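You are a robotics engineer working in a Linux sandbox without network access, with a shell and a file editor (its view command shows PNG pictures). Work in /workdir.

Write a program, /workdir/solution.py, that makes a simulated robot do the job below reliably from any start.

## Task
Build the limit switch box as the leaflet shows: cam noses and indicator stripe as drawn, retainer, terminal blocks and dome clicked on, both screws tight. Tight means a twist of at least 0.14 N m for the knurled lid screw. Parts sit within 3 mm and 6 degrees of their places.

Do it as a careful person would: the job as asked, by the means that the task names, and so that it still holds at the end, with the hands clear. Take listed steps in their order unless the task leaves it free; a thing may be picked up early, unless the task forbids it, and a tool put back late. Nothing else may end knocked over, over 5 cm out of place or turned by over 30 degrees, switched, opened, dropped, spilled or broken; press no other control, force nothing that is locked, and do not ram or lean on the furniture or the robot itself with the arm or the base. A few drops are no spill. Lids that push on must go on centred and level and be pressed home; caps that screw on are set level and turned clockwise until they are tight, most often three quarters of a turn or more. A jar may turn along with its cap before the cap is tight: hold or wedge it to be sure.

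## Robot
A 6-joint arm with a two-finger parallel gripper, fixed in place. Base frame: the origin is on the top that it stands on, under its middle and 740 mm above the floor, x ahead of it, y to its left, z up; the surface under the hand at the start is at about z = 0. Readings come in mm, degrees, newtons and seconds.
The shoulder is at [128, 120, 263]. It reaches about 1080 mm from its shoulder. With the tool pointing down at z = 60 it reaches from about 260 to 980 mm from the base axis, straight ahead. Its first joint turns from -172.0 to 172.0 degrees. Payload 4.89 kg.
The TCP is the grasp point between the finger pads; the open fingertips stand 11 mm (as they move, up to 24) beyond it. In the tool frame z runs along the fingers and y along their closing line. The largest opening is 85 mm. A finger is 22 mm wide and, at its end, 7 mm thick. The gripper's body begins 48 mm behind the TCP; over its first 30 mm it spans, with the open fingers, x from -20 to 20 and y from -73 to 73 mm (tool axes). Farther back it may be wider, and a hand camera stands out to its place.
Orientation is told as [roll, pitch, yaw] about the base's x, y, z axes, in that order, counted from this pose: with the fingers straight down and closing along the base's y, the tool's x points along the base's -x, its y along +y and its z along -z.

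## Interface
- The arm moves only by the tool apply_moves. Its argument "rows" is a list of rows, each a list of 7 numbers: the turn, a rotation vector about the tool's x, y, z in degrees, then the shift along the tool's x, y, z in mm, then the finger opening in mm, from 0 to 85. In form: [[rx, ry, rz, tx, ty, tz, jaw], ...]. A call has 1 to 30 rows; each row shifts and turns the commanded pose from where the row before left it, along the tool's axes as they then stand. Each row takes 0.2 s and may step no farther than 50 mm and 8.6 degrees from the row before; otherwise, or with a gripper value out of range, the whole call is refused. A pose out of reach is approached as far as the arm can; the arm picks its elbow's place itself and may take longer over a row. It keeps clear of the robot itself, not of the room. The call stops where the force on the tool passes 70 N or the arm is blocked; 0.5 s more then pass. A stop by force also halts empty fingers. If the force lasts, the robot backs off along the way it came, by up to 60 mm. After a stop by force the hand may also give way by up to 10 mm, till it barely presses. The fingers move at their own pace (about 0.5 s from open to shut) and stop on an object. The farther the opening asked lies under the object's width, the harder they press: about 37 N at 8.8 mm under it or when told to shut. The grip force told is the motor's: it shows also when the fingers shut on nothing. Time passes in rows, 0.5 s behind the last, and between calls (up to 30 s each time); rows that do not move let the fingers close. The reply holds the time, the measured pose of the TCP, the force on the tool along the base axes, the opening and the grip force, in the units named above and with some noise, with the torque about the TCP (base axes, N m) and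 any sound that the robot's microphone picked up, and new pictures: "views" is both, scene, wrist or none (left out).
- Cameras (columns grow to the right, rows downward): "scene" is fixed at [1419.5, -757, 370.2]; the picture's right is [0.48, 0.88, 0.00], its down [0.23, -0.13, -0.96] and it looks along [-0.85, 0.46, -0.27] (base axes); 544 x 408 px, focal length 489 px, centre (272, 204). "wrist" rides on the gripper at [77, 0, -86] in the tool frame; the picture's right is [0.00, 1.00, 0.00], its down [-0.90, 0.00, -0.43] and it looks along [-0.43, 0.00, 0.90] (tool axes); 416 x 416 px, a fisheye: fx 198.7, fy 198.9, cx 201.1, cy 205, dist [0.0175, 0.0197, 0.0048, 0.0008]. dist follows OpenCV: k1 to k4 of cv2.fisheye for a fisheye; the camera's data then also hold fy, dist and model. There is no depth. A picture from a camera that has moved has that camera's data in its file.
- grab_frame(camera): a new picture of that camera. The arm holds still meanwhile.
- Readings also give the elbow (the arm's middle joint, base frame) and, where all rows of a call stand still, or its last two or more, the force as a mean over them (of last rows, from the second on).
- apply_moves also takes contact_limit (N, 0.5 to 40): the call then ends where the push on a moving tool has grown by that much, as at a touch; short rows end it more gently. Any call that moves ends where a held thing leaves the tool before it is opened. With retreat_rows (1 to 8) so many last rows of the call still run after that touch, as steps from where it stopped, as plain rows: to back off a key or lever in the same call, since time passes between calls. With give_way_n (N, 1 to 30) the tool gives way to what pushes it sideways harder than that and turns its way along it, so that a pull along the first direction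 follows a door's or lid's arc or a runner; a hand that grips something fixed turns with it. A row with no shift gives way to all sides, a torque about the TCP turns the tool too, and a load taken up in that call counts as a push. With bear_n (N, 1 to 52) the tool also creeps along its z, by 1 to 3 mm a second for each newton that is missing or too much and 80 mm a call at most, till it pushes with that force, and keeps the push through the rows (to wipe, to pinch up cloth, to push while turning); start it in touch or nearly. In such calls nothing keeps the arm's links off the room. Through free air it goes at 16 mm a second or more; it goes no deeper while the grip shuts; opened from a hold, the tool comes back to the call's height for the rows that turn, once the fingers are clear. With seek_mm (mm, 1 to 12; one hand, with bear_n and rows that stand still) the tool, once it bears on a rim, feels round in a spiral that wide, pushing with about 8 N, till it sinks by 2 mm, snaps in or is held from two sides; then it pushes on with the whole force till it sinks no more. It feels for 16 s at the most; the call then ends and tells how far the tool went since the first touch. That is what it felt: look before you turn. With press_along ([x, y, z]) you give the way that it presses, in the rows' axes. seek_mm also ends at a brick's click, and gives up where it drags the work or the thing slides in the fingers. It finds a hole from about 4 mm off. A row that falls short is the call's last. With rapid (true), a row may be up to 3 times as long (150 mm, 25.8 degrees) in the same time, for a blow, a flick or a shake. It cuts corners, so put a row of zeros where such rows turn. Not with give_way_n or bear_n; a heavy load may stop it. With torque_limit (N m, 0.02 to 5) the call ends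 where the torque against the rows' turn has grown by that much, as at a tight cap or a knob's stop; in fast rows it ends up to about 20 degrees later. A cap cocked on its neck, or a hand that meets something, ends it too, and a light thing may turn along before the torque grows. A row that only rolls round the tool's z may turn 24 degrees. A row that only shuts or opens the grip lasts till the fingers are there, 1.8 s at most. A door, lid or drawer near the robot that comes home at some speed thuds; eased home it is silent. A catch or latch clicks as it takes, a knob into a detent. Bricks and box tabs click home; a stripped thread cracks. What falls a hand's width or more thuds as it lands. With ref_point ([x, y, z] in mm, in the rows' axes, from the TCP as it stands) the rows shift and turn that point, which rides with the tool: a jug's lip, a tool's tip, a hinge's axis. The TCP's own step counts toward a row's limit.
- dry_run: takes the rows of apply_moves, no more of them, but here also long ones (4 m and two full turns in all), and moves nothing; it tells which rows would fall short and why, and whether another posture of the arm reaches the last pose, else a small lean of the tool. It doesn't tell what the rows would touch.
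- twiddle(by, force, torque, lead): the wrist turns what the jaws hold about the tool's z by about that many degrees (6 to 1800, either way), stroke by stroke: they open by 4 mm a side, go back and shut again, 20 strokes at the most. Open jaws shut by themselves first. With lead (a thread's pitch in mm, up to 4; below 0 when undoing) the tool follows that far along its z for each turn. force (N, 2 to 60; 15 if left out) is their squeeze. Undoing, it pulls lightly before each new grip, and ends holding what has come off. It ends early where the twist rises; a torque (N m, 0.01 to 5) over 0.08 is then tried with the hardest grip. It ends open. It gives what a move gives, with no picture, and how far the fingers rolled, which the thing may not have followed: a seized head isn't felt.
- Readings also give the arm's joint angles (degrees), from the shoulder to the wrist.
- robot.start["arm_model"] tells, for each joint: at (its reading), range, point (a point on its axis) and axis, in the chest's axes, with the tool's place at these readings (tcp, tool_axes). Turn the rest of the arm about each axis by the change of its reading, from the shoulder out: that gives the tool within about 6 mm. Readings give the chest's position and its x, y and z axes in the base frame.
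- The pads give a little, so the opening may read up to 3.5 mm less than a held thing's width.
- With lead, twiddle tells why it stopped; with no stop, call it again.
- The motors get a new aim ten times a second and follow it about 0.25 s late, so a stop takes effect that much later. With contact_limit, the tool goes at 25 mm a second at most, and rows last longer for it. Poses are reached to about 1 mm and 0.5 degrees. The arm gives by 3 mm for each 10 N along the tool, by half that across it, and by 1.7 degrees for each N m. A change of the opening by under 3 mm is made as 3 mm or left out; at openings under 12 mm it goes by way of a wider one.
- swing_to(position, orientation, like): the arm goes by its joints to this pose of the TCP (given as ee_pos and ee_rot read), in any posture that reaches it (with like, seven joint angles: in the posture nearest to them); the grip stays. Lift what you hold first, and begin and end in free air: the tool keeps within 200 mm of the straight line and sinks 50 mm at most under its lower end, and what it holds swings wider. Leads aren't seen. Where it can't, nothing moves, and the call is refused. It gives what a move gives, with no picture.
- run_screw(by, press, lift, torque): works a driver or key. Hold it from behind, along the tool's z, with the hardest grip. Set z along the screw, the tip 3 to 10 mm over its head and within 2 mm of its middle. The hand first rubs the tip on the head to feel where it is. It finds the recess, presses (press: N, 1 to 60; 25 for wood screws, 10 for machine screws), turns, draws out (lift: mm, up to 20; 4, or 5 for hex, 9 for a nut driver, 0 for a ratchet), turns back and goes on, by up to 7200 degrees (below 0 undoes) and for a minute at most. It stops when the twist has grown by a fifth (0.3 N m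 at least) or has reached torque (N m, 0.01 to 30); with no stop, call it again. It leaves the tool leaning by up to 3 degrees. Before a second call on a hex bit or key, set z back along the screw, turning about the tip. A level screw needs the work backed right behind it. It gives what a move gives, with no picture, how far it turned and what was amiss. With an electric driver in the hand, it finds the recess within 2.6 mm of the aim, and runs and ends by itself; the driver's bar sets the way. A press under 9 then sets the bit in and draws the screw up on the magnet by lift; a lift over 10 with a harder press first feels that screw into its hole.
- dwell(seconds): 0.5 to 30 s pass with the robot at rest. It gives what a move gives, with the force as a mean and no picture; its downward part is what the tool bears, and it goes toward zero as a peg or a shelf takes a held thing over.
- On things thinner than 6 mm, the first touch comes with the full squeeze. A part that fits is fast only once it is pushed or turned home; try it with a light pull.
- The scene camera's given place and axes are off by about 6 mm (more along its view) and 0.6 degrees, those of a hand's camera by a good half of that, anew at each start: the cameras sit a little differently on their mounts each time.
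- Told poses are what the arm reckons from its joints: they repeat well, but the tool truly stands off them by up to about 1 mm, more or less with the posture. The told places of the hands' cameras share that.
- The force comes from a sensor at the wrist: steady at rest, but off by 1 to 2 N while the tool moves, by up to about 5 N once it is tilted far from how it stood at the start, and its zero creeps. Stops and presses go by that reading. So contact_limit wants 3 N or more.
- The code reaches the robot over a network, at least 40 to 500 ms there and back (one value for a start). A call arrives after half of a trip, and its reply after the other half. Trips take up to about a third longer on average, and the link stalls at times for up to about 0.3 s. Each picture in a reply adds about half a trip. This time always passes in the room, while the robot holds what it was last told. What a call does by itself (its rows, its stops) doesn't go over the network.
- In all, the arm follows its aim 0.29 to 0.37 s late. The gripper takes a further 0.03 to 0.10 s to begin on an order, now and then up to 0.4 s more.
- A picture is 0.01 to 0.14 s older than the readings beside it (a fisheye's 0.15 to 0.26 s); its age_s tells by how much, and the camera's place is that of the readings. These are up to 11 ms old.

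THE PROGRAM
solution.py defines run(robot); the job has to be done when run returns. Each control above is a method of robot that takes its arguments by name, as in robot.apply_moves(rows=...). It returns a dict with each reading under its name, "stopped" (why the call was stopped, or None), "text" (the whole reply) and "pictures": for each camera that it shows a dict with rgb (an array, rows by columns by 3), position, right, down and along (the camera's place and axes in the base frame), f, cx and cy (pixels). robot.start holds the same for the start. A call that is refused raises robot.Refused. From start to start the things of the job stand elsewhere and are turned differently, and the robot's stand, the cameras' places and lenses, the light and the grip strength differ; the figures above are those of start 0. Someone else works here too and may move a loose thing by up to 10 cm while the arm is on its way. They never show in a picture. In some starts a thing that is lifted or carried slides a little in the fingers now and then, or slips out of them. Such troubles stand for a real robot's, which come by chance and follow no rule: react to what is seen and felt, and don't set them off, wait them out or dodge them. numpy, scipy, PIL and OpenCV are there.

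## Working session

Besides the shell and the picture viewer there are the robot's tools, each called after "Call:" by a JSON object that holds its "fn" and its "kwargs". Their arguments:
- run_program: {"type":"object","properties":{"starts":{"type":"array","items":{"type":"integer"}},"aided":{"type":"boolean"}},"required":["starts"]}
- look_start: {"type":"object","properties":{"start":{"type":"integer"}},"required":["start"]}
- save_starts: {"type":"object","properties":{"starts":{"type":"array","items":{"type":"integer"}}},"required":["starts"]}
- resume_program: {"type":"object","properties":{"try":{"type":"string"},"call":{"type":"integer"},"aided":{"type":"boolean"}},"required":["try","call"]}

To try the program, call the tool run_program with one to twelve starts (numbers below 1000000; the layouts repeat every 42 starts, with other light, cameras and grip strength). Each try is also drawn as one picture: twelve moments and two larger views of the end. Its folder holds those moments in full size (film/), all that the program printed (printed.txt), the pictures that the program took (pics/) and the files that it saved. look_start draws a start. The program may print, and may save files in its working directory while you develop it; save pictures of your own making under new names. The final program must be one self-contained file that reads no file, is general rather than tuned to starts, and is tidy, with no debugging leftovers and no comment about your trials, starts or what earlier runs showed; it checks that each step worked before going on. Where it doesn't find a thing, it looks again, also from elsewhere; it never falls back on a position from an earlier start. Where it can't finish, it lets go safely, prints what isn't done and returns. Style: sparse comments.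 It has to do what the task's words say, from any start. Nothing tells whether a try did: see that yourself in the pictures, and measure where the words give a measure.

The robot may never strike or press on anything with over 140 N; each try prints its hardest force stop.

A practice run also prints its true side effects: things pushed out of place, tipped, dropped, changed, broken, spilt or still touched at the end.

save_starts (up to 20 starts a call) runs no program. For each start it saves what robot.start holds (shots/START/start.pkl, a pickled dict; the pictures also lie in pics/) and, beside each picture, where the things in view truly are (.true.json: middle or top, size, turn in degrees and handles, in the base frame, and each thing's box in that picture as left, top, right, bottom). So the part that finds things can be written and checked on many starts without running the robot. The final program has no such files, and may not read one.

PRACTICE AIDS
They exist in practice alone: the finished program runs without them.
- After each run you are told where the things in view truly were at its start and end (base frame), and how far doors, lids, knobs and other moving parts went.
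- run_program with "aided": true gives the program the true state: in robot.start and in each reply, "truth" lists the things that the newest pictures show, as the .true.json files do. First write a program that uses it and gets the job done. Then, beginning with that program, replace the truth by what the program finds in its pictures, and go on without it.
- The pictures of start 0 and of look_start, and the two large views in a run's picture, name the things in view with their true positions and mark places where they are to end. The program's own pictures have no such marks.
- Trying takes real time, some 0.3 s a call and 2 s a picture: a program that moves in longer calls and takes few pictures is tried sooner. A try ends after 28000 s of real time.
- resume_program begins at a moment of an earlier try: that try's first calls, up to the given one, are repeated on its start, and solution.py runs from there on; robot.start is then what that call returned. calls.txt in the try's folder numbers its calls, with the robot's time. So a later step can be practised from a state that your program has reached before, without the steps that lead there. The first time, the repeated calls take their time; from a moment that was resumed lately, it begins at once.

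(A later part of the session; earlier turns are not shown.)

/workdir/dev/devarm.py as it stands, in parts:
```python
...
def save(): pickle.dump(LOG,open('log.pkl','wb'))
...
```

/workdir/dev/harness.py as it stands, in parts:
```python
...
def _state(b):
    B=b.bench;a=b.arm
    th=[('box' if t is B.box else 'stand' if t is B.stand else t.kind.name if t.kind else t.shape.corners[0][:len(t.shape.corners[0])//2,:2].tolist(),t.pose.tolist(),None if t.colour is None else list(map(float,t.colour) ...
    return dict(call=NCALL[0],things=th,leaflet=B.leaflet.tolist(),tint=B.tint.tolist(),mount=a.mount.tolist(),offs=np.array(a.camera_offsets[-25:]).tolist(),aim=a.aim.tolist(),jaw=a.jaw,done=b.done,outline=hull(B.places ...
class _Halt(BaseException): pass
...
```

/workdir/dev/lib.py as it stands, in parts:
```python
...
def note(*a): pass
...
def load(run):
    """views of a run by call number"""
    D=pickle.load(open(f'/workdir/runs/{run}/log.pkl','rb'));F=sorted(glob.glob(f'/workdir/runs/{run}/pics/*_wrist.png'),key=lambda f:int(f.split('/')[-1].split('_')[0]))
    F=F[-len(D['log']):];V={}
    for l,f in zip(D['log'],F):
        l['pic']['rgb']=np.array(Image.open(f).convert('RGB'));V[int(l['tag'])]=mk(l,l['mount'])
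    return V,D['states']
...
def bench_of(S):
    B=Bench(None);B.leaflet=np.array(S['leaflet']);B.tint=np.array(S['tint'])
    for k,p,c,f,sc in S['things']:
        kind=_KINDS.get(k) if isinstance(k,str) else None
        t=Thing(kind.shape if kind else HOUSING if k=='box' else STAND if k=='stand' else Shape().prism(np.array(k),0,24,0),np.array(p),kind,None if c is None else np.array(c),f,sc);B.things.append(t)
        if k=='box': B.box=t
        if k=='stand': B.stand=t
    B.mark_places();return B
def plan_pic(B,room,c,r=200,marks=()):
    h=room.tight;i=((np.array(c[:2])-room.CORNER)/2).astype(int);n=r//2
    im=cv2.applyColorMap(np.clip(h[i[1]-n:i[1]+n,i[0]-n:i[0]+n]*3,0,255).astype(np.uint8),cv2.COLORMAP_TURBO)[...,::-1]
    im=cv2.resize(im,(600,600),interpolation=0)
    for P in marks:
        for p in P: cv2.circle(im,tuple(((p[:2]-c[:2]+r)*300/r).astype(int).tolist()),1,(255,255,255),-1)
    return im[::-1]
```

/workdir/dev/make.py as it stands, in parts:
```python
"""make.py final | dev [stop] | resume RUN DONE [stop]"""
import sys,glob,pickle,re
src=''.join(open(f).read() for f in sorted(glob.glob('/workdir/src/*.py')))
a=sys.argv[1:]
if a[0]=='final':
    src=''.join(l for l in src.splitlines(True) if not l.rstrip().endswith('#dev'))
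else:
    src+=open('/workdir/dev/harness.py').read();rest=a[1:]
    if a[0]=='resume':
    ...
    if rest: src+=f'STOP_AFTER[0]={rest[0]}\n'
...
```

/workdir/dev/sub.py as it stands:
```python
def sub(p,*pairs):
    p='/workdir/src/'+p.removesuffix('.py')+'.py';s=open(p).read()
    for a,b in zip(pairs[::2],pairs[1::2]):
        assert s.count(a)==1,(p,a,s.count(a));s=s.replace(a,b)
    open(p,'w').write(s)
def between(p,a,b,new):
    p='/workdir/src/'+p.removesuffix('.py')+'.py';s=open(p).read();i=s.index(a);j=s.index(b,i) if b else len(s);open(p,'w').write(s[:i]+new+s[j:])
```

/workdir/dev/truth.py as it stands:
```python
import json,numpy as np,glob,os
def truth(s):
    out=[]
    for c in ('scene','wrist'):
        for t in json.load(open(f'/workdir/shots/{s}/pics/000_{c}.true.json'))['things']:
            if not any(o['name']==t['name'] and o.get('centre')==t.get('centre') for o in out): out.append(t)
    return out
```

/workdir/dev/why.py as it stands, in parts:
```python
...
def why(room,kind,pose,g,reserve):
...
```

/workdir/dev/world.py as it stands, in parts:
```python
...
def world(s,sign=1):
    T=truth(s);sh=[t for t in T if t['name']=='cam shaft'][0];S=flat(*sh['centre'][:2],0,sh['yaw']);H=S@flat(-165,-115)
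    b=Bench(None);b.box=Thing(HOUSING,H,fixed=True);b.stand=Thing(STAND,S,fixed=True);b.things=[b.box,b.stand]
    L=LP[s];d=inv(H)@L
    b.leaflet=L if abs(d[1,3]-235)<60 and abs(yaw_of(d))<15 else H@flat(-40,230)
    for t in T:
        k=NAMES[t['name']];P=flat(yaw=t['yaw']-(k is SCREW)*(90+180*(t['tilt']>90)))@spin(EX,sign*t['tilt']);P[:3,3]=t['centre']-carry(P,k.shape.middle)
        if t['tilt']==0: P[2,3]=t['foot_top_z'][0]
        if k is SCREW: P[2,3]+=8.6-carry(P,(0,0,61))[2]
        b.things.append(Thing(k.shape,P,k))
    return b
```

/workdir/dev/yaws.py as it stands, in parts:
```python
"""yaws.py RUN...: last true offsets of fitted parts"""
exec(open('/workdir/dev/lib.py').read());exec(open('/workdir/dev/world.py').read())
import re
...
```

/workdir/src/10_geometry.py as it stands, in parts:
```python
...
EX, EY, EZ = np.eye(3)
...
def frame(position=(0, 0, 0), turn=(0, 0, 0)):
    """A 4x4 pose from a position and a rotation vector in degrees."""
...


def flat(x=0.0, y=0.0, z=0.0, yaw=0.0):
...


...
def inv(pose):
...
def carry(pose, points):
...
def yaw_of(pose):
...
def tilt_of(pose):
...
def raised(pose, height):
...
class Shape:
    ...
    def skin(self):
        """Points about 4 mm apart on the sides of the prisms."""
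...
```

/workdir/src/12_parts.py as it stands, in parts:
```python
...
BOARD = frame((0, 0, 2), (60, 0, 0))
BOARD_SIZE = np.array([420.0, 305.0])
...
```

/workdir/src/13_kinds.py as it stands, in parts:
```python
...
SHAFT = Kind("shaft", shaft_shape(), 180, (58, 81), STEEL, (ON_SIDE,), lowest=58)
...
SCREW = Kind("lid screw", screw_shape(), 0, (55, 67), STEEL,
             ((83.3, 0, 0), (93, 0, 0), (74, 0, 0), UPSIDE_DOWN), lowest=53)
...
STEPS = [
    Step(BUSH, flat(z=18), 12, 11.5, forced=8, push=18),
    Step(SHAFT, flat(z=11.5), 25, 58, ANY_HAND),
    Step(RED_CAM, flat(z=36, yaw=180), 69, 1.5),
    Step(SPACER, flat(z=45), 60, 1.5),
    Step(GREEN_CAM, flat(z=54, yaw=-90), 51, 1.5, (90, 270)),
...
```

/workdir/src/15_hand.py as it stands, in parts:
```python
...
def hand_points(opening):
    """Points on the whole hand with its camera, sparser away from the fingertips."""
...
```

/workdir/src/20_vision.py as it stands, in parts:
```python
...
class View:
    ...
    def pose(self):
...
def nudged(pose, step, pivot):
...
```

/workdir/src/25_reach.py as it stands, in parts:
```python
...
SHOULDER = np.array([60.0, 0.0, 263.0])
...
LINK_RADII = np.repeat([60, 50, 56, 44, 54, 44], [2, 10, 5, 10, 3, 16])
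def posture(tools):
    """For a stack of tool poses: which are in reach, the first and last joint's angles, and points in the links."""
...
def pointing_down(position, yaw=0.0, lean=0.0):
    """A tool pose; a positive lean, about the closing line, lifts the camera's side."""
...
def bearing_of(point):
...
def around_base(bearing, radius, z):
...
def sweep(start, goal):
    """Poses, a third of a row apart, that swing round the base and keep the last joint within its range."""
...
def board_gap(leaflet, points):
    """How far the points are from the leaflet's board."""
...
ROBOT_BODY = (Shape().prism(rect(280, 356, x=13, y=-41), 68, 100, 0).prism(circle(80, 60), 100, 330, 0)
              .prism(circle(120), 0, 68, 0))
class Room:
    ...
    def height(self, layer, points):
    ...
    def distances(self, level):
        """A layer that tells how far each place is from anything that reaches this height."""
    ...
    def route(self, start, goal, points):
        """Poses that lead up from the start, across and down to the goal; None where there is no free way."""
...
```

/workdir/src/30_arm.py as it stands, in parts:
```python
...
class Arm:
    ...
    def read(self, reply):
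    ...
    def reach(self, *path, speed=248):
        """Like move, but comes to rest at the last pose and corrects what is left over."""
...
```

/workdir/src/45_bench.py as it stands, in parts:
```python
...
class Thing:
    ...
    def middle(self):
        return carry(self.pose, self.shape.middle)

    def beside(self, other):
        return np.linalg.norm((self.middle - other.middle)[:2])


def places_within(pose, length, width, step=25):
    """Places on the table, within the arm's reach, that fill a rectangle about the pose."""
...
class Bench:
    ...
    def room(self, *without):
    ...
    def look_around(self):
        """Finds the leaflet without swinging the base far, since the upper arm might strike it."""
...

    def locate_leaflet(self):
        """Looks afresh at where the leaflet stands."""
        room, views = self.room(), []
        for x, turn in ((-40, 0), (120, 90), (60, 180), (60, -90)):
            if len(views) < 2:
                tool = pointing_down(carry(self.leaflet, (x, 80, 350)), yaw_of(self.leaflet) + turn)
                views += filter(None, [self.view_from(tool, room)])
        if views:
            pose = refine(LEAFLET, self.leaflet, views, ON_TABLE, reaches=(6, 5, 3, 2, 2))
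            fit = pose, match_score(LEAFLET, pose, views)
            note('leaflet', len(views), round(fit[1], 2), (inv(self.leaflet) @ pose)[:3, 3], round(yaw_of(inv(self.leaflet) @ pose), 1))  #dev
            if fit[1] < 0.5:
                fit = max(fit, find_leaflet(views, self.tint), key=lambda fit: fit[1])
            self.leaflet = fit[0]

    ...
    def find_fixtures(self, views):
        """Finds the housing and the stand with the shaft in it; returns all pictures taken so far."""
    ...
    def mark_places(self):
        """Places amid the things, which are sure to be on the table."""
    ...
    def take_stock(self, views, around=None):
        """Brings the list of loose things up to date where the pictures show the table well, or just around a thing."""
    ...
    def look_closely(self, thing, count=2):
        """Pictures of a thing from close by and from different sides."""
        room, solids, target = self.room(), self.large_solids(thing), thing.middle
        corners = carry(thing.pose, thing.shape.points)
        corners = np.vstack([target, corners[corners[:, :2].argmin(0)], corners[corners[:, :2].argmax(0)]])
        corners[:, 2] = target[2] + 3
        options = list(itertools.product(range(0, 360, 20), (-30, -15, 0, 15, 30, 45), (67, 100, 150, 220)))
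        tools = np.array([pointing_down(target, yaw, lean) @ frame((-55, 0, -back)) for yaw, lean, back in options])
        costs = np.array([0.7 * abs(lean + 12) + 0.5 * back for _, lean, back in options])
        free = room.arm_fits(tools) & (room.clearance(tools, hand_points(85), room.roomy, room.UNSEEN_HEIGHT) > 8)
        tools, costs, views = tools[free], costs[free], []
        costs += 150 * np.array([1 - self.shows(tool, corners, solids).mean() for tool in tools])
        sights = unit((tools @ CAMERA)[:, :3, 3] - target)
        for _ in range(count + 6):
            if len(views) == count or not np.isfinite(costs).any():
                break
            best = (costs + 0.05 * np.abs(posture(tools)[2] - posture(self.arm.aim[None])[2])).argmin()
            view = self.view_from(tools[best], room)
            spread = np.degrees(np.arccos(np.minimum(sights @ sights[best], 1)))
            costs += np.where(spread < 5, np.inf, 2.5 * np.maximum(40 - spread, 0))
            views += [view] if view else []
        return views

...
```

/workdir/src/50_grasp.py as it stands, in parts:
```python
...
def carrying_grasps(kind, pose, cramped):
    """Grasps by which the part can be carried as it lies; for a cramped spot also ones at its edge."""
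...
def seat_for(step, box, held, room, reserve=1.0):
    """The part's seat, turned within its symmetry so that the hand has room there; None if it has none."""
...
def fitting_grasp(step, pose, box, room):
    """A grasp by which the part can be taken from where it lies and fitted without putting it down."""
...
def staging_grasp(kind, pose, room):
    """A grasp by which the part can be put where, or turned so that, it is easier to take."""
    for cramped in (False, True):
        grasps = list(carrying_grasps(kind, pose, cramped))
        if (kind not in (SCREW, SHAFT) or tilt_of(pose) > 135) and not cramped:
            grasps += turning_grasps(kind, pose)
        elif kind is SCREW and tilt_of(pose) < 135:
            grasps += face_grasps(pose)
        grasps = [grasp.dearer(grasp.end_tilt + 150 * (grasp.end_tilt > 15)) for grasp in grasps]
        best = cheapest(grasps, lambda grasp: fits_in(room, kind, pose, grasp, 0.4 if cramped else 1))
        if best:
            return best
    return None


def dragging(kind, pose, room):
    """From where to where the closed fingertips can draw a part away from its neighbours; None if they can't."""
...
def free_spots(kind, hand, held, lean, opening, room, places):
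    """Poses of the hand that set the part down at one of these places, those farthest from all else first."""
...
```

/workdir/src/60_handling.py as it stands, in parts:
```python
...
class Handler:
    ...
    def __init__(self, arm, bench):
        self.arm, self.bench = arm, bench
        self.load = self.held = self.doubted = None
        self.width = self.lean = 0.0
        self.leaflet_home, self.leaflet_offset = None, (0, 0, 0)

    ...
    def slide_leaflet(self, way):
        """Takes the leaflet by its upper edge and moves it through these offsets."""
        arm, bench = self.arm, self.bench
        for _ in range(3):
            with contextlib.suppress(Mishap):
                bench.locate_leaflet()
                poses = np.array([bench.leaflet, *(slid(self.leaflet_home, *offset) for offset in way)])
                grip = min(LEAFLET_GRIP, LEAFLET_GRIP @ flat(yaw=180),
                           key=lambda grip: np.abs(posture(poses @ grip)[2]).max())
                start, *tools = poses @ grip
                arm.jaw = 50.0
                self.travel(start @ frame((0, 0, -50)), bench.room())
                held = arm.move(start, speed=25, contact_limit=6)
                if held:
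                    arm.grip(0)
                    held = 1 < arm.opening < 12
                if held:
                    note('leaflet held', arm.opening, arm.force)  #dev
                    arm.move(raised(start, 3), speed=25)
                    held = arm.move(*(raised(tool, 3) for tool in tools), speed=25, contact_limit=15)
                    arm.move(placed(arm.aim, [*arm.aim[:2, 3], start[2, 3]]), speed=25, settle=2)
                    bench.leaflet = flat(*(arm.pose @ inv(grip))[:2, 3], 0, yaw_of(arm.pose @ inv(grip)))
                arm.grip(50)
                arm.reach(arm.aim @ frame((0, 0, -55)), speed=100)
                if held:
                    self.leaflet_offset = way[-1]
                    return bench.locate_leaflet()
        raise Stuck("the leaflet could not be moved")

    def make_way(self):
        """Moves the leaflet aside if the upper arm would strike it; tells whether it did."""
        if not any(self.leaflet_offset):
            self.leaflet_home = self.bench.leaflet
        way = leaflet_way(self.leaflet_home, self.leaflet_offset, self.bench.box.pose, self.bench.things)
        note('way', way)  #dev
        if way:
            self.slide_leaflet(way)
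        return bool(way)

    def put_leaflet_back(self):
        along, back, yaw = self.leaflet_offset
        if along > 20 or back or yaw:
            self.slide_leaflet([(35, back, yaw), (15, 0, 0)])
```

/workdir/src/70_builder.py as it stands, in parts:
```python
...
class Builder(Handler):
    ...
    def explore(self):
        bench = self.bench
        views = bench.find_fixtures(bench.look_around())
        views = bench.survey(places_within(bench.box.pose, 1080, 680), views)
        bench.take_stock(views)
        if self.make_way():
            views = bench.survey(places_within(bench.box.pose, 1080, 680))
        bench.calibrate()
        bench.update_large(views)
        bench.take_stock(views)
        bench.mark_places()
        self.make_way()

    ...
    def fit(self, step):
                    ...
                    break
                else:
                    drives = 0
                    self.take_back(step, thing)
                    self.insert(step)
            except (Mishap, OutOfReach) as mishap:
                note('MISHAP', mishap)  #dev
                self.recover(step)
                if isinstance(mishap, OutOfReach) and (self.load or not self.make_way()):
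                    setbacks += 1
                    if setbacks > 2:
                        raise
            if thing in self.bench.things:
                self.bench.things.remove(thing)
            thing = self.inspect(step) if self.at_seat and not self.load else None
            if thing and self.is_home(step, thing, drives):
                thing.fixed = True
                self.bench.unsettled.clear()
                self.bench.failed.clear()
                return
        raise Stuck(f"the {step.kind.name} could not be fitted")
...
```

```bash
cd /workdir && cat > src/55_leaflet.py <<'E'


# ---------------------------------------------------------------- making way for the arm

LEAFLET_GRIP = BOARD @ frame((0, BOARD_SIZE[1] - 3, -2.5), (90, 0, 0))
LEAFLET_STEPS = sorted(itertools.product((20, 0, -20), (0, 20, -20), (0, 5, -5)), key=np.count_nonzero)


def slid(home, along, back, yaw):
    """The leaflet's pose after sliding along the table's edge, back toward it, and about its near rear corner."""
    return home @ flat(along - 210, back + 190, 0, yaw) @ flat(210, -190)


def foot_gap(leaflet, points):
    """How far the nearest of these points is from the ground that the leaflet covers."""
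    return (np.abs(carry(inv(leaflet), points)[:, :2] - (0, 95)) - (210, 95)).max(1).min()


def upper_arm_places(target):
    """Where the upper arm would be for the many ways in which the hand can come to a target."""
    options = itertools.product(range(0, 360, 30), (-30, -15, 0, 15, 30, 45))
    in_reach, _, _, links = posture(np.array([pointing_down(target, yaw, lean) for yaw, lean in options]))
    return links[in_reach, :17]


def leaflet_way(home, offset, box, things):
    """Offsets that take the leaflet to where the arm can get at all things; none if it is best left where it is."""
    leaflet = slid(home, *offset)
    # An unknown spot that touches the leaflet is its shadow.
    things = [thing for thing in things if carry(inv(home), thing.middle)[1] < 110
              and (thing.fixed or thing.kind or foot_gap(leaflet, thing.corners) > 10)]
    targets = [thing.middle * [1, 1, 0] + 30 * EZ for thing in things] + [around_base(-80, 500, 300)]
    arms = [links for links in map(upper_arm_places, targets) if len(links)]
    obstacles = [thing.corners for thing in things] + [ROBOT_BODY.skin[::40]]

    def gaps(offset):
        leaflet = slid(home, *offset)
        return np.array([foot_gap(leaflet, points) for points in obstacles])

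    def hindrance(offset):
        shares = [(board_gap(slid(home, *offset), links) > LINK_RADII[:17] + 26).all(1).mean() for links in arms]
        return np.maximum(0.6 - np.array(shares), 0).sum()

    def cost(offset):
        _, back, yaw = offset
        crowding = np.maximum(np.minimum(before, 50) - gaps(offset), 0).sum()
        corner = np.linalg.norm((carry(slid(home, *offset) @ BOARD, (-210, 305, 0)) - SHOULDER)[:2])
        return 400 * hindrance(offset) + crowding + 0.5 * back + 2.5 * yaw + 0.3 * abs(corner - 340)

    def free(start, goal):
        # The table ends close behind the leaflet, along the box's length.
        retreat = np.diff([carry(inv(box) @ pose, (0, 90, 0))[1] for pose in (home, slid(home, *goal))])
        return (min(goal) >= 0 and np.less_equal(goal, (260, 40, 20)).all() and retreat < 58
                and all((gaps(at) > np.minimum(before, 14) - 4).all() for at in np.linspace(start, goal, 4)[1:]))

    now, before = hindrance(offset), gaps(offset)
    if now < 0.25:
        return []
    ways, reached = {offset: []}, [offset]
    for start in reached:
        for goal in (tuple(np.add(start, step).tolist()) for step in LEAFLET_STEPS):
            if goal not in ways and free(start, goal):
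                ways[goal] = ways[start] + [goal]
                reached.append(goal)
    return next((ways[goal] for goal in sorted(ways, key=cost) if hindrance(goal) < now - 0.2), [])
E
cat > /tmp/e.py <<'E'
exec(open('/workdir/dev/sub.py').read())
sub('45_bench','''        return carry(self.pose, self.shape.middle)

''','''        return carry(self.pose, self.shape.middle)

    @property
    def corners(self):
        return carry(self.pose, self.shape.points)

''','''        corners = carry(thing.pose, thing.shape.points)
        corners = np.vstack''','''        corners = thing.corners
        corners = np.vstack''','''    def locate_leaflet(self):''','''    def edge_past_leaflet(self):
        """An arm that starts beyond the leaflet's corner has to swing past it closely, and so does it slowly."""
        bearing = bearing_of(carry(self.leaflet, (0, 150, 0)))
        front = pointing_down(around_base(bearing, 450, 520), bearing)
        if not self.room().route(self.arm.aim, front, hand_points(85)):
            note('edging past')  #dev
            self.arm.reach(*sweep(self.arm.aim, front)[3::3], speed=70)
            self.locate_leaflet()

    def locate_leaflet(self):''')
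sub('70_builder','''        views = bench.find_fixtures(bench.look_around())
''','''        views = bench.look_around()
        bench.edge_past_leaflet()
        views = bench.find_fixtures(views)
''')
sub('50_grasp','''    for cramped in (False, True):
''','''    for cramped, reserve in ((False, 1), (False, 0.4), (True, 0.4)):
''','grasp, 0.4 if cramped else 1))','grasp, reserve))')
sub('60_handling','''        self.leaflet_home, self.leaflet_offset = None, (0, 0, 0)''','''        self.leaflet_home, self.leaflet_trail = None, [(0, 0, 0)]''',
'''                    self.leaflet_offset = way[-1]
''','''                    self.leaflet_trail += way
''','''        if not any(self.leaflet_offset):
            self.leaflet_home = self.bench.leaflet
        way = leaflet_way(self.leaflet_home, self.leaflet_offset, self.bench.box.pose, self.bench.things)
''','''        if len(self.leaflet_trail) == 1:
            self.leaflet_home = self.bench.leaflet
        way = leaflet_way(self.leaflet_home, self.leaflet_trail[-1], self.bench.box.pose, self.bench.things)
''','''        along, back, yaw = self.leaflet_offset
        if along > 20 or back or yaw:
            self.slide_leaflet([(35, back, yaw), (15, 0, 0)])''','''        if len(self.leaflet_trail) > 1:
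            self.slide_leaflet([*self.leaflet_trail[-2:0:-1], np.divide(self.leaflet_trail[1], 3)])''')
E
python3 /tmp/e.py; sed -i 's/offset=list(b.leaflet_offset)/trail=b.leaflet_trail[:]/; s/b.leaflet_offset=tuple(S.get(.offset.,(0,0,0)))/b.leaflet_trail=S.get("trail") or [(0,0,0)]+[tuple(S["offset"])]*any(S["offset"])/' dev/harness.py
cat > /tmp/tw.py <<'E'
exec(open('/workdir/dev/lib.py').read())
import os
for run in sorted(os.listdir('runs')):
    if run[:3] not in('023','025','026'): continue
    D=pickle.load(open(f'/workdir/runs/{run}/log.pkl','rb'))
    if 0 not in D['states']: continue
    S=D['states'][0];b=bench_of(S);t0=time.time();w=leaflet_way(np.array(S['home']),(0,0,0),b.box.pose,b.things)
    if w or any(S['offset']): print(run[4:],int(run[9:])%42,S['offset'],f'{time.time()-t0:.1f}s',w)
E
python3 /tmp/tw.py
```

```text
start64 22 [0, 0, 0] 0.2s [(0, 0, 5), (0, 0, 10), (20, 0, 15), (40, 0, 15), (60, 0, 15)]
start72 30 [180, 0, 15] 0.3s [(20, 0, 5), (40, 20, 10), (60, 20, 10), (80, 20, 10), (100, 20, 10), (120, 20, 10), (140, 20, 10), (160, 20, 10), (180, 0, 15)]
start76 34 [220, 0, 5] 0.2s [(20, 0, 0), (40, 0, 0), (60, 0, 0), (80, 0, 0), (100, 0, 0), (120, 0, 0), (140, 0, 5), (160, 0, 5), (180, 0, 5), (200, 0, 5)]
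start83 41 [120, 0, 0] 0.5s [(20, 0, 0), (40, 0, 0), (60, 0, 0), (80, 0, 0), (100, 0, 0), (120, 0, 0), (140, 0, 0)]
start85 1 [220, 0, 0] 0.3s [(20, 0, 0), (40, 0, 0), (60, 0, 0), (80, 0, 0), (100, 0, 0), (120, 0, 0), (140, 0, 0), (160, 0, 0)]
start88 4 [120, 0, 0] 0.2s [(20, 0, 0), (40, 0, 0), (60, 0, 0), (80, 20, 0), (100, 40, 0)]
start91 7 [120, 20, 10] 0.5s [(20, 0, 0), (40, 0, 0), (60, 0, 5), (80, 0, 10), (100, 0, 10), (120, 20, 10)]
start104 20 [140, 0, 15] 0.4s [(20, 20, 5), (40, 20, 10), (60, 20, 10), (80, 20, 10), (100, 20, 10), (120, 20, 10), (140, 0, 15)]
start48 6 [100, 0, 0] 0.5s [(20, 0, 0), (40, 0, 0), (60, 0, 0), (80, 0, 0), (100, 0, 0)]
start53 11 [140, 0, 0] 0.5s [(20, 0, 0), (40, 0, 0), (60, 0, 0), (80, 0, 0), (100, 0, 0), (120, 0, 0), (140, 0, 0)]
start54 12 [140, 0, 10] 0.4s [(20, 0, 0), (40, 0, 0), (60, 0, 0), (80, 0, 0), (100, 0, 0), (120, 0, 0), (140, 20, 5)]
start59 17 [140, 0, 10] 0.3s [(20, 0, 0), (40, 0, 5), (60, 0, 5), (80, 0, 5), (100, 0, 5), (120, 0, 5), (140, 0, 10), (160, 0, 10), (180, 0, 10), (200, 20, 5)]
start60 18 [60, 0, 0] 0.3s [(20, 0, 0), (40, 0, 0), (60, 0, 0)]
start63 21 [120, 0, 0] 0.4s [(20, 0, 0), (40, 0, 0), (60, 0, 0), (80, 0, 0), (100, 0, 0), (120, 0, 0)]
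start65 23 [120, 0, 0] 0.6s [(20, 0, 0), (40, 0, 0), (60, 0, 0), (80, 0, 0), (100, 0, 0), (120, 0, 0)]
start68 26 [120, 0, 5] 0.4s [(20, 0, 0), (40, 0, 0), (60, 0, 0), (80, 0, 0), (100, 0, 0), (120, 0, 5)]
start69 27 [0, 0, 0] 0.5s [(20, 0, 0), (40, 0, 0), (60, 20, 5)]
start71 29 [140, 0, 0] 0.2s [(20, 0, 0), (40, 0, 0), (60, 0, 0), (80, 0, 0), (100, 0, 0)]
start86 2 [160, 0, 5] 0.5s [(20, 0, 0), (40, 0, 0), (60, 0, 0), (80, 0, 0), (100, 0, 0), (120, 0, 0), (140, 0, 0), (160, 0, 5)]
start98 14 [0, 0, 0] 0.1s [(0, 20, 0), (0, 40, 0), (0, 20, 5), (0, 20, 10), (20, 0, 15), (40, 0, 15)]
```

```bash
cd /workdir && cat > dev/upd_lp.py <<'E'
exec(open('/workdir/dev/lib.py').read())
import os
H={}
for run in sorted(os.listdir('/workdir/runs')):
    f=f'/workdir/runs/{run}/log.pkl'
    if run[:3]<'021' or not os.path.exists(f) or 'start' not in run: continue
    D=pickle.load(open(f,'rb'))
    if 0 in D['states'] and 'home' in D['states'][0]:
        h=np.array(D['states'][0]['home']);H[int(run.split('start')[1].split('_')[0])%42]=flat(*h[:2,3],0,yaw_of(h))
pickle.dump(H,open('/workdir/dev/homes.pkl','wb'));print(sorted(set(range(42))-set(H)))
E
python3 dev/upd_lp.py; sed -i "s#^NAMES=#LP.update(pickle.load(open('/workdir/dev/homes.pkl','rb')))\nNAMES=#; s#b.leaflet=L if abs(d\[1,3\]-235)<60 and abs(yaw_of(d))<15#b.leaflet=L if abs(d[1,3]-235)<160 and abs(yaw_of(d))<20#" dev/world.py
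cat > dev/t_plan.py <<'E'
"""t_plan.py SEED layouts...: plans whole builds offline; a seed over 0 jitters the things and moves one by up to 10 cm"""
exec(open('/workdir/dev/lib.py').read());exec(open('/workdir/dev/world.py').read())
seed=int(sys.argv[1])
for s in map(int,sys.argv[2:]):
    t0=time.time();b=world(s);out=[];rng=np.random.default_rng(seed*100+s)
    if seed:
        b.leaflet=b.leaflet@flat(*rng.normal(0,3,2),0,rng.normal(0,.4))
        loose=[t for t in b.things if not t.fixed and t.kind is not SHAFT]
        for t in loose: t.pose=frame([*rng.normal(0,1,2),rng.uniform(-1.5,1)])@t.pose
        for t in rng.choice(loose,2,replace=False):
            for _ in range(50):
                a=rng.uniform(0,7);P=frame([*(rng.uniform(30,100)*np.array([np.cos(a),np.sin(a)])),0])@nudged(t.pose,np.r_[0,0,0,0,0,rng.uniform(-30,30)],t.middle)
                r=b.room(t);c=carry(P,t.shape.skin)
                if r.height(r.distances(1),c).min()>12 and np.linalg.norm((c-SHOULDER)[:,:2],axis=1).max()<1030 and foot_gap(b.leaflet,c)>12 and carry(inv(b.leaflet),c)[:,1].max()<60 and c[:,0].min()>60: t.pose=P;break
    home=b.leaflet;off=(0,0,0)
    def make_way():
        global off
        way=leaflet_way(home,off,b.box.pose,b.things)
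        if way: off=way[-1];b.leaflet=slid(home,*off);out.append(f'way{off}'.replace(' ',''))
        return bool(way)
    make_way();make_way()
    b.mark_places()
    for step in STEPS:
        th=next((t for t in b.things if t.kind is step.kind and not t.fixed),None)
        if th is None: continue
        for rnd in range(6):
            room=b.room(th);g=fitting_grasp(step,th.pose,b.box.pose,room);rho=th.middle[:2].round()
            h=g or staging_grasp(th.kind,th.pose,room)
            if h is None:
                if make_way(): continue
                d=dragging(th.kind,th.pose,room)
                if d: th.pose=frame(d[1])@th.pose;out.append(f'drag {th.kind.name}');continue
                out.append(f'NONE {th.kind.name} {rho}');break
            if room.route(raised(pointing_down(b.box.pose[:3,3]),200),raised(h.tool,40),hand_points(h.opening)) is None: out.append(f'NOWAY {th.kind.name} {rho}')
            if g:
                end=seat_for(step,b.box.pose,g.held,room)@inv(g.held)
                if room.route(raised(g.tool,40),raised(end,step.entry+8),hand_points(g.opening)) is None: out.append(f'NOROUTE {th.kind.name}')
                if rnd>2: out.append(f'{th.kind.name[:8]} x{rnd}')
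                break
            T=list(itertools.islice(free_spots(th.kind,h.tool,h.held,h.end_lean,h.opening,room,b.places),150))
            suits=lambda p: (th.kind is not SCREW and tilt_of(p)>10) or fitting_grasp(step,p,b.box.pose,room)
            sp=next((t for t in itertools.chain((t for t in T if suits(t@h.held)),T) if room.route(raised(h.tool,30),raised(t,32),hand_points(h.opening)) is not None),None)
            if sp is None: out.append(f'NOSPOT {th.kind.name} {rho} {len(T)}');break
            th.pose=sp@h.held
            if tilt_of(th.pose)<15: th.pose=flat(*th.pose[:2,3],0,yaw_of(th.pose))
        else: out.append(f'LOOP {th.kind.name}')
        th.pose=b.box.pose@step.seat;th.fixed=True
    if any(not o.startswith('way') for o in out): print(seed,s,f'{time.time()-t0:.0f}s',' | '.join(out),flush=True)
E
(python3 dev/t_plan.py 0 $(seq 0 41); python3 dev/t_plan.py 1 $(seq 0 41)) > /tmp/p0.txt 2>&1 & (python3 dev/t_plan.py 2 $(seq 0 41); python3 dev/t_plan.py 3 $(seq 0 41)) > /tmp/p1.txt 2>&1; wait; cat /tmp/p0.txt /tmp/p1.txt
```

```text
[28, 31, 32, 35, 36, 37, 38, 39, 40]
0 14 2s way(60,0,15) | NONE lid screw [787.  22.]
1 14 5s NONE retainer [ 190. -268.]
2 14 3s way(80,0,15) | NONE lid screw [787.  21.]
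2 22 3s way(40,0,0) | drag indicator drum
2 37 4s way(80,0,0) | NONE green cam [1034. -256.]
```

```bash
cd /workdir && cat > /tmp/e.py <<'E'
exec(open('/workdir/dev/sub.py').read())
sub('55_leaflet','''    # An unknown spot that touches the leaflet is its shadow.
    things = [thing for thing in things if carry(inv(home), thing.middle)[1] < 110
              and (thing.fixed or thing.kind or foot_gap(leaflet, thing.corners) > 10)]
''','''    # An unknown spot that touches the leaflet is its shadow, and one behind it lies off the table.
    things = [thing for thing in things if thing.fixed or thing.kind
              or foot_gap(leaflet, thing.corners) > 10 and carry(inv(leaflet), thing.middle)[1] < 230]
''')
sub('50_grasp','((False, 1), (False, 0.4), (True, 0.4))','((False, 1), (False, 0.4), (True, 0.4), (False, 0.1))')
sub('60_handling','''        if len(self.leaflet_trail) == 1:
            self.leaflet_home = self.bench.leaflet
''','','''        if len(self.leaflet_trail) > 1:
            self.slide_leaflet([*self.leaflet_trail[-2:0:-1], np.divide(self.leaflet_trail[1], 3)])''','''        """Tells whether there was anything to put back."""
        trail = self.leaflet_trail[1:]
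        if trail:
            self.slide_leaflet([*trail[-2::-1], np.divide(trail[0], 3)])
            del self.leaflet_trail[1:]
        return bool(trail)''','''                    self.leaflet_trail += way
''','','''            self.slide_leaflet(way)
''','''            self.slide_leaflet(way)
            self.leaflet_trail += way
''')
sub('70_builder','''        bench.take_stock(views)
        if self.make_way():''','''        bench.take_stock(views)
        self.leaflet_home = bench.leaflet
        if self.make_way():''','''                if isinstance(mishap, OutOfReach) and (self.load or not self.make_way()):
                    setbacks += 1
                    if setbacks > 2:
                        raise
''','''                if isinstance(mishap, OutOfReach):
                    setbacks += 1
                    if setbacks > 4:
                        raise
                    if not (self.load or self.make_way()) and setbacks == 2:
                        self.put_leaflet_back()
''')
sub('60_handling','''        """Tells whether there was anything to put back."""
''','','''
        return bool(trail)''','')
E
python3 /tmp/e.py; python3 - <<'E'
s=open('/workdir/dev/t_plan.py').read()
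s=s.replace("""                out.append(f'NONE""","""                if any(off) and rnd<2: off=(0,0,0);b.leaflet=home;out.append('back');continue
                if len(sys.argv)==3:
                    exec(open('/workdir/dev/why.py').read());print(collections.Counter(why(room,th.kind,th.pose,g,.1) for g in carrying_grasps(th.kind,th.pose,0) if np.isfinite(g.cost)),b.leaflet[:2,3],yaw_of(b.leaflet))
                out.append(f'NONE""")
open('/workdir/dev/t_plan.py','w').write(s)
E
for a in "0 14" "1 14" "2 14" "2 37"; do python3 dev/t_plan.py $a; done; python3 /tmp/tw.py | cut -c1-40,100- | tail -22
```

```text
Counter({'board': 125, 'reach:first': 76, 'reach:span': 55, 'reach:mast': 39, 'fingers': 38, 'reach:last': 24, 'over': 5, 'body': 2}) [ 470.51 -174.79] -1.0670222202915594
1 14 5s NONE retainer [ 190. -268.]
Counter({'reach:span': 157, 'reach:last': 13, 'board': 10, 'over': 2}) [ 686.71 -141.19] -2.1523943856399446
2 37 6s way(80,0,0) | back | way(80,0,0) | NONE green cam [1034. -256.]
start64 22 [0, 0, 0] 0.1s [(0, 0, 5), (0
start72 30 [180, 0, 15] 0.3s [(20, 0, 5)(120, 20, 10), (140, 20, 10), (160, 20, 10), (180, 0, 15)]
start76 34 [220, 0, 5] 0.2s [(20, 0, 0),0), (140, 0, 5), (160, 0, 5), (180, 0, 5), (200, 0, 5)]
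start83 41 [120, 0, 0] 0.4s [(20, 0, 0),0), (140, 0, 0)]
start85 1 [220, 0, 0] 0.3s [(20, 0, 0), ), (140, 0, 0), (160, 0, 0)]
start88 4 [120, 0, 0] 0.2s [(20, 0, 0), 
start91 7 [120, 20, 10] 0.3s [(20, 0, 0)
start104 20 [140, 0, 15] 0.3s [(20, 20, 
start48 6 [100, 0, 0] 0.5s [(20, 0, 0), 
start53 11 [140, 0, 0] 0.4s [(20, 0, 0),0), (140, 0, 0)]
start54 12 [140, 0, 10] 0.4s [(20, 0, 0) 0), (140, 20, 5)]
start59 17 [140, 0, 10] 0.3s [(20, 0, 0) 5), (140, 0, 10), (160, 0, 10), (180, 0, 10), (200, 20, 5)]
start60 18 [60, 0, 0] 0.3s [(20, 0, 0), 
start63 21 [120, 0, 0] 0.4s [(20, 0, 0),0)]
start65 23 [120, 0, 0] 0.6s [(20, 0, 0),0)]
start68 26 [120, 0, 5] 0.4s [(20, 0, 0),5)]
start69 27 [0, 0, 0] 0.5s [(20, 0, 0), (
start71 29 [140, 0, 0] 0.2s [(20, 0, 0),
start86 2 [160, 0, 5] 0.5s [(20, 0, 0), ), (140, 0, 0), (160, 0, 5)]
start98 14 [0, 0, 0] 0.1s [(0, 20, 0), ()]
```

```bash
cd /workdir && cat > /tmp/e.py <<'E'
exec(open('/workdir/dev/sub.py').read())
sub('55_leaflet','def leaflet_way(home, offset, box, things):','def leaflet_way(home, offset, box, things, margin):','LINK_RADII[:17] + 26','LINK_RADII[:17] + margin')
sub('60_handling','def make_way(self):','def make_way(self, margin=26):','self.bench.box.pose, self.bench.things)','self.bench.box.pose, self.bench.things, margin)')
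sub('70_builder','if not (self.load or self.make_way()) and setbacks == 2:','if not (self.load or self.make_way(45)) and setbacks == 2:')
E
python3 /tmp/e.py; python3 - <<'E'
s=open('/workdir/dev/t_plan.py').read()
s=s.replace("def make_way():","def make_way(m=26):").replace("b.box.pose,b.things)","b.box.pose,b.things,m)").replace("                if any(off) and rnd<2","                if make_way(45): continue\n                if any(off) and rnd<2")
open('/workdir/dev/t_plan.py','w').write(s)
E
sed -i 's/b.box.pose,b.things)/b.box.pose,b.things,26)/' /tmp/tw.py
for a in "1 14" "2 37"; do python3 dev/t_plan.py $a; done; for k in 3 4 5 6 7 8 9 10; do python3 dev/t_plan.py $k 14 27 37; done
```

```text
Counter({'board': 125, 'reach:first': 76, 'reach:span': 55, 'reach:mast': 39, 'fingers': 38, 'reach:last': 24, 'over': 5, 'body': 2}) [ 470.51 -174.79] -1.0670222202915594
1 14 5s NONE retainer [ 190. -268.]
5 14 4s NONE retainer [ 113. -292.]
6 37 3s NONE lid screw [ 857. -251.]
9 37 3s NONE lid screw [ 857. -251.]
```

```bash
cd /workdir && python3 - <<'E'
s=open('/workdir/dev/t_plan.py').read()
s=s.replace("b.leaflet[:2,3],yaw_of(b.leaflet))\n","b.leaflet[:2,3],yaw_of(b.leaflet));Image.fromarray(plan_pic(b,room,th.middle,400,[carry(th.pose,th.shape.skin)])).save(f'/tmp/pl{s}.png');print([(round(foot_gap(b.leaflet,t.corners)),t.middle[:2].round().tolist()) for t in b.things if foot_gap(b.leaflet,t.corners)<70])\n")
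open('/workdir/dev/t_plan.py','w').write(s)
E
python3 dev/t_plan.py 1 14; python3 dev/t_plan.py 6 37; python3 -c "
from PIL import Image;import numpy as np
Image.fromarray(np.hstack([np.array(Image.open(f'/tmp/pl{s}.png')) for s in (14,37)])).save('/workdir/v/a.jpg')"
```

```text
Counter({'board': 125, 'reach:first': 76, 'reach:span': 55, 'reach:mast': 39, 'fingers': 38, 'reach:last': 24, 'over': 5, 'body': 2}) [ 470.51 -174.79] -1.0670222202915594
[(40, [550.0, -270.0]), (9, [765.0, -155.0]), (61, [295.0, -281.0]), (54, [752.0, -100.0])]
1 14 5s NONE retainer [ 190. -268.]
Counter({'fingers': 135, 'board': 23, 'reach:span': 19, 'over': 5}) [ 609.3  -142.33] -2.286362060035704
[(67, [857.0, -251.0])]
6 37 4s NONE lid screw [ 857. -251.]
```

View /workdir/v/a.jpg

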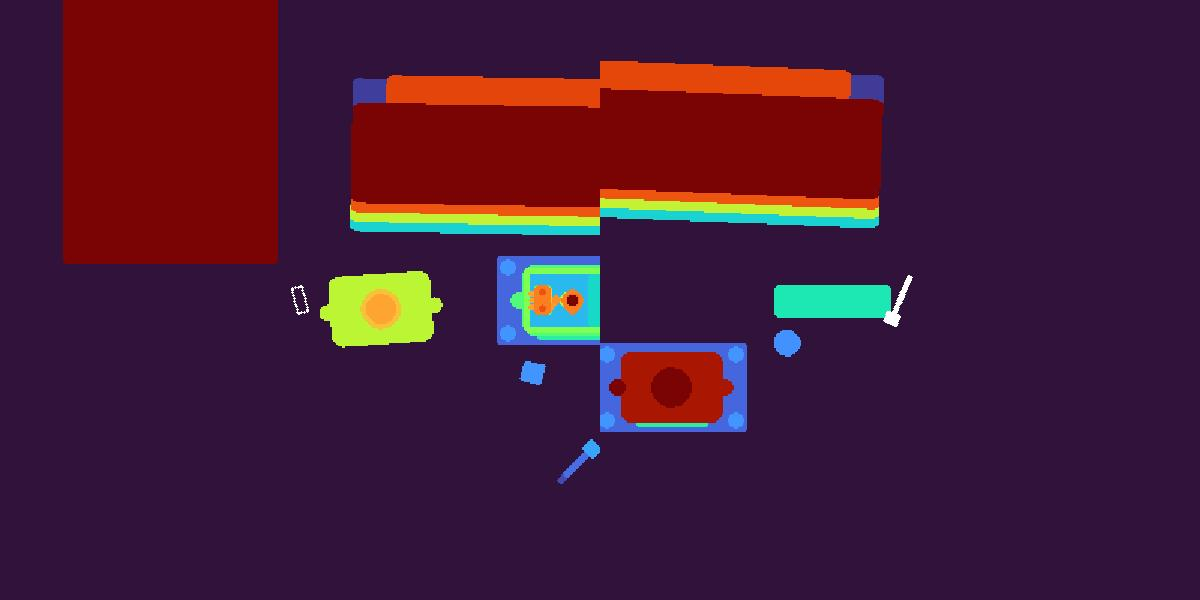

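```bash
cd /workdir && python3 dev/make.py dev
```

```text
(no output)
```

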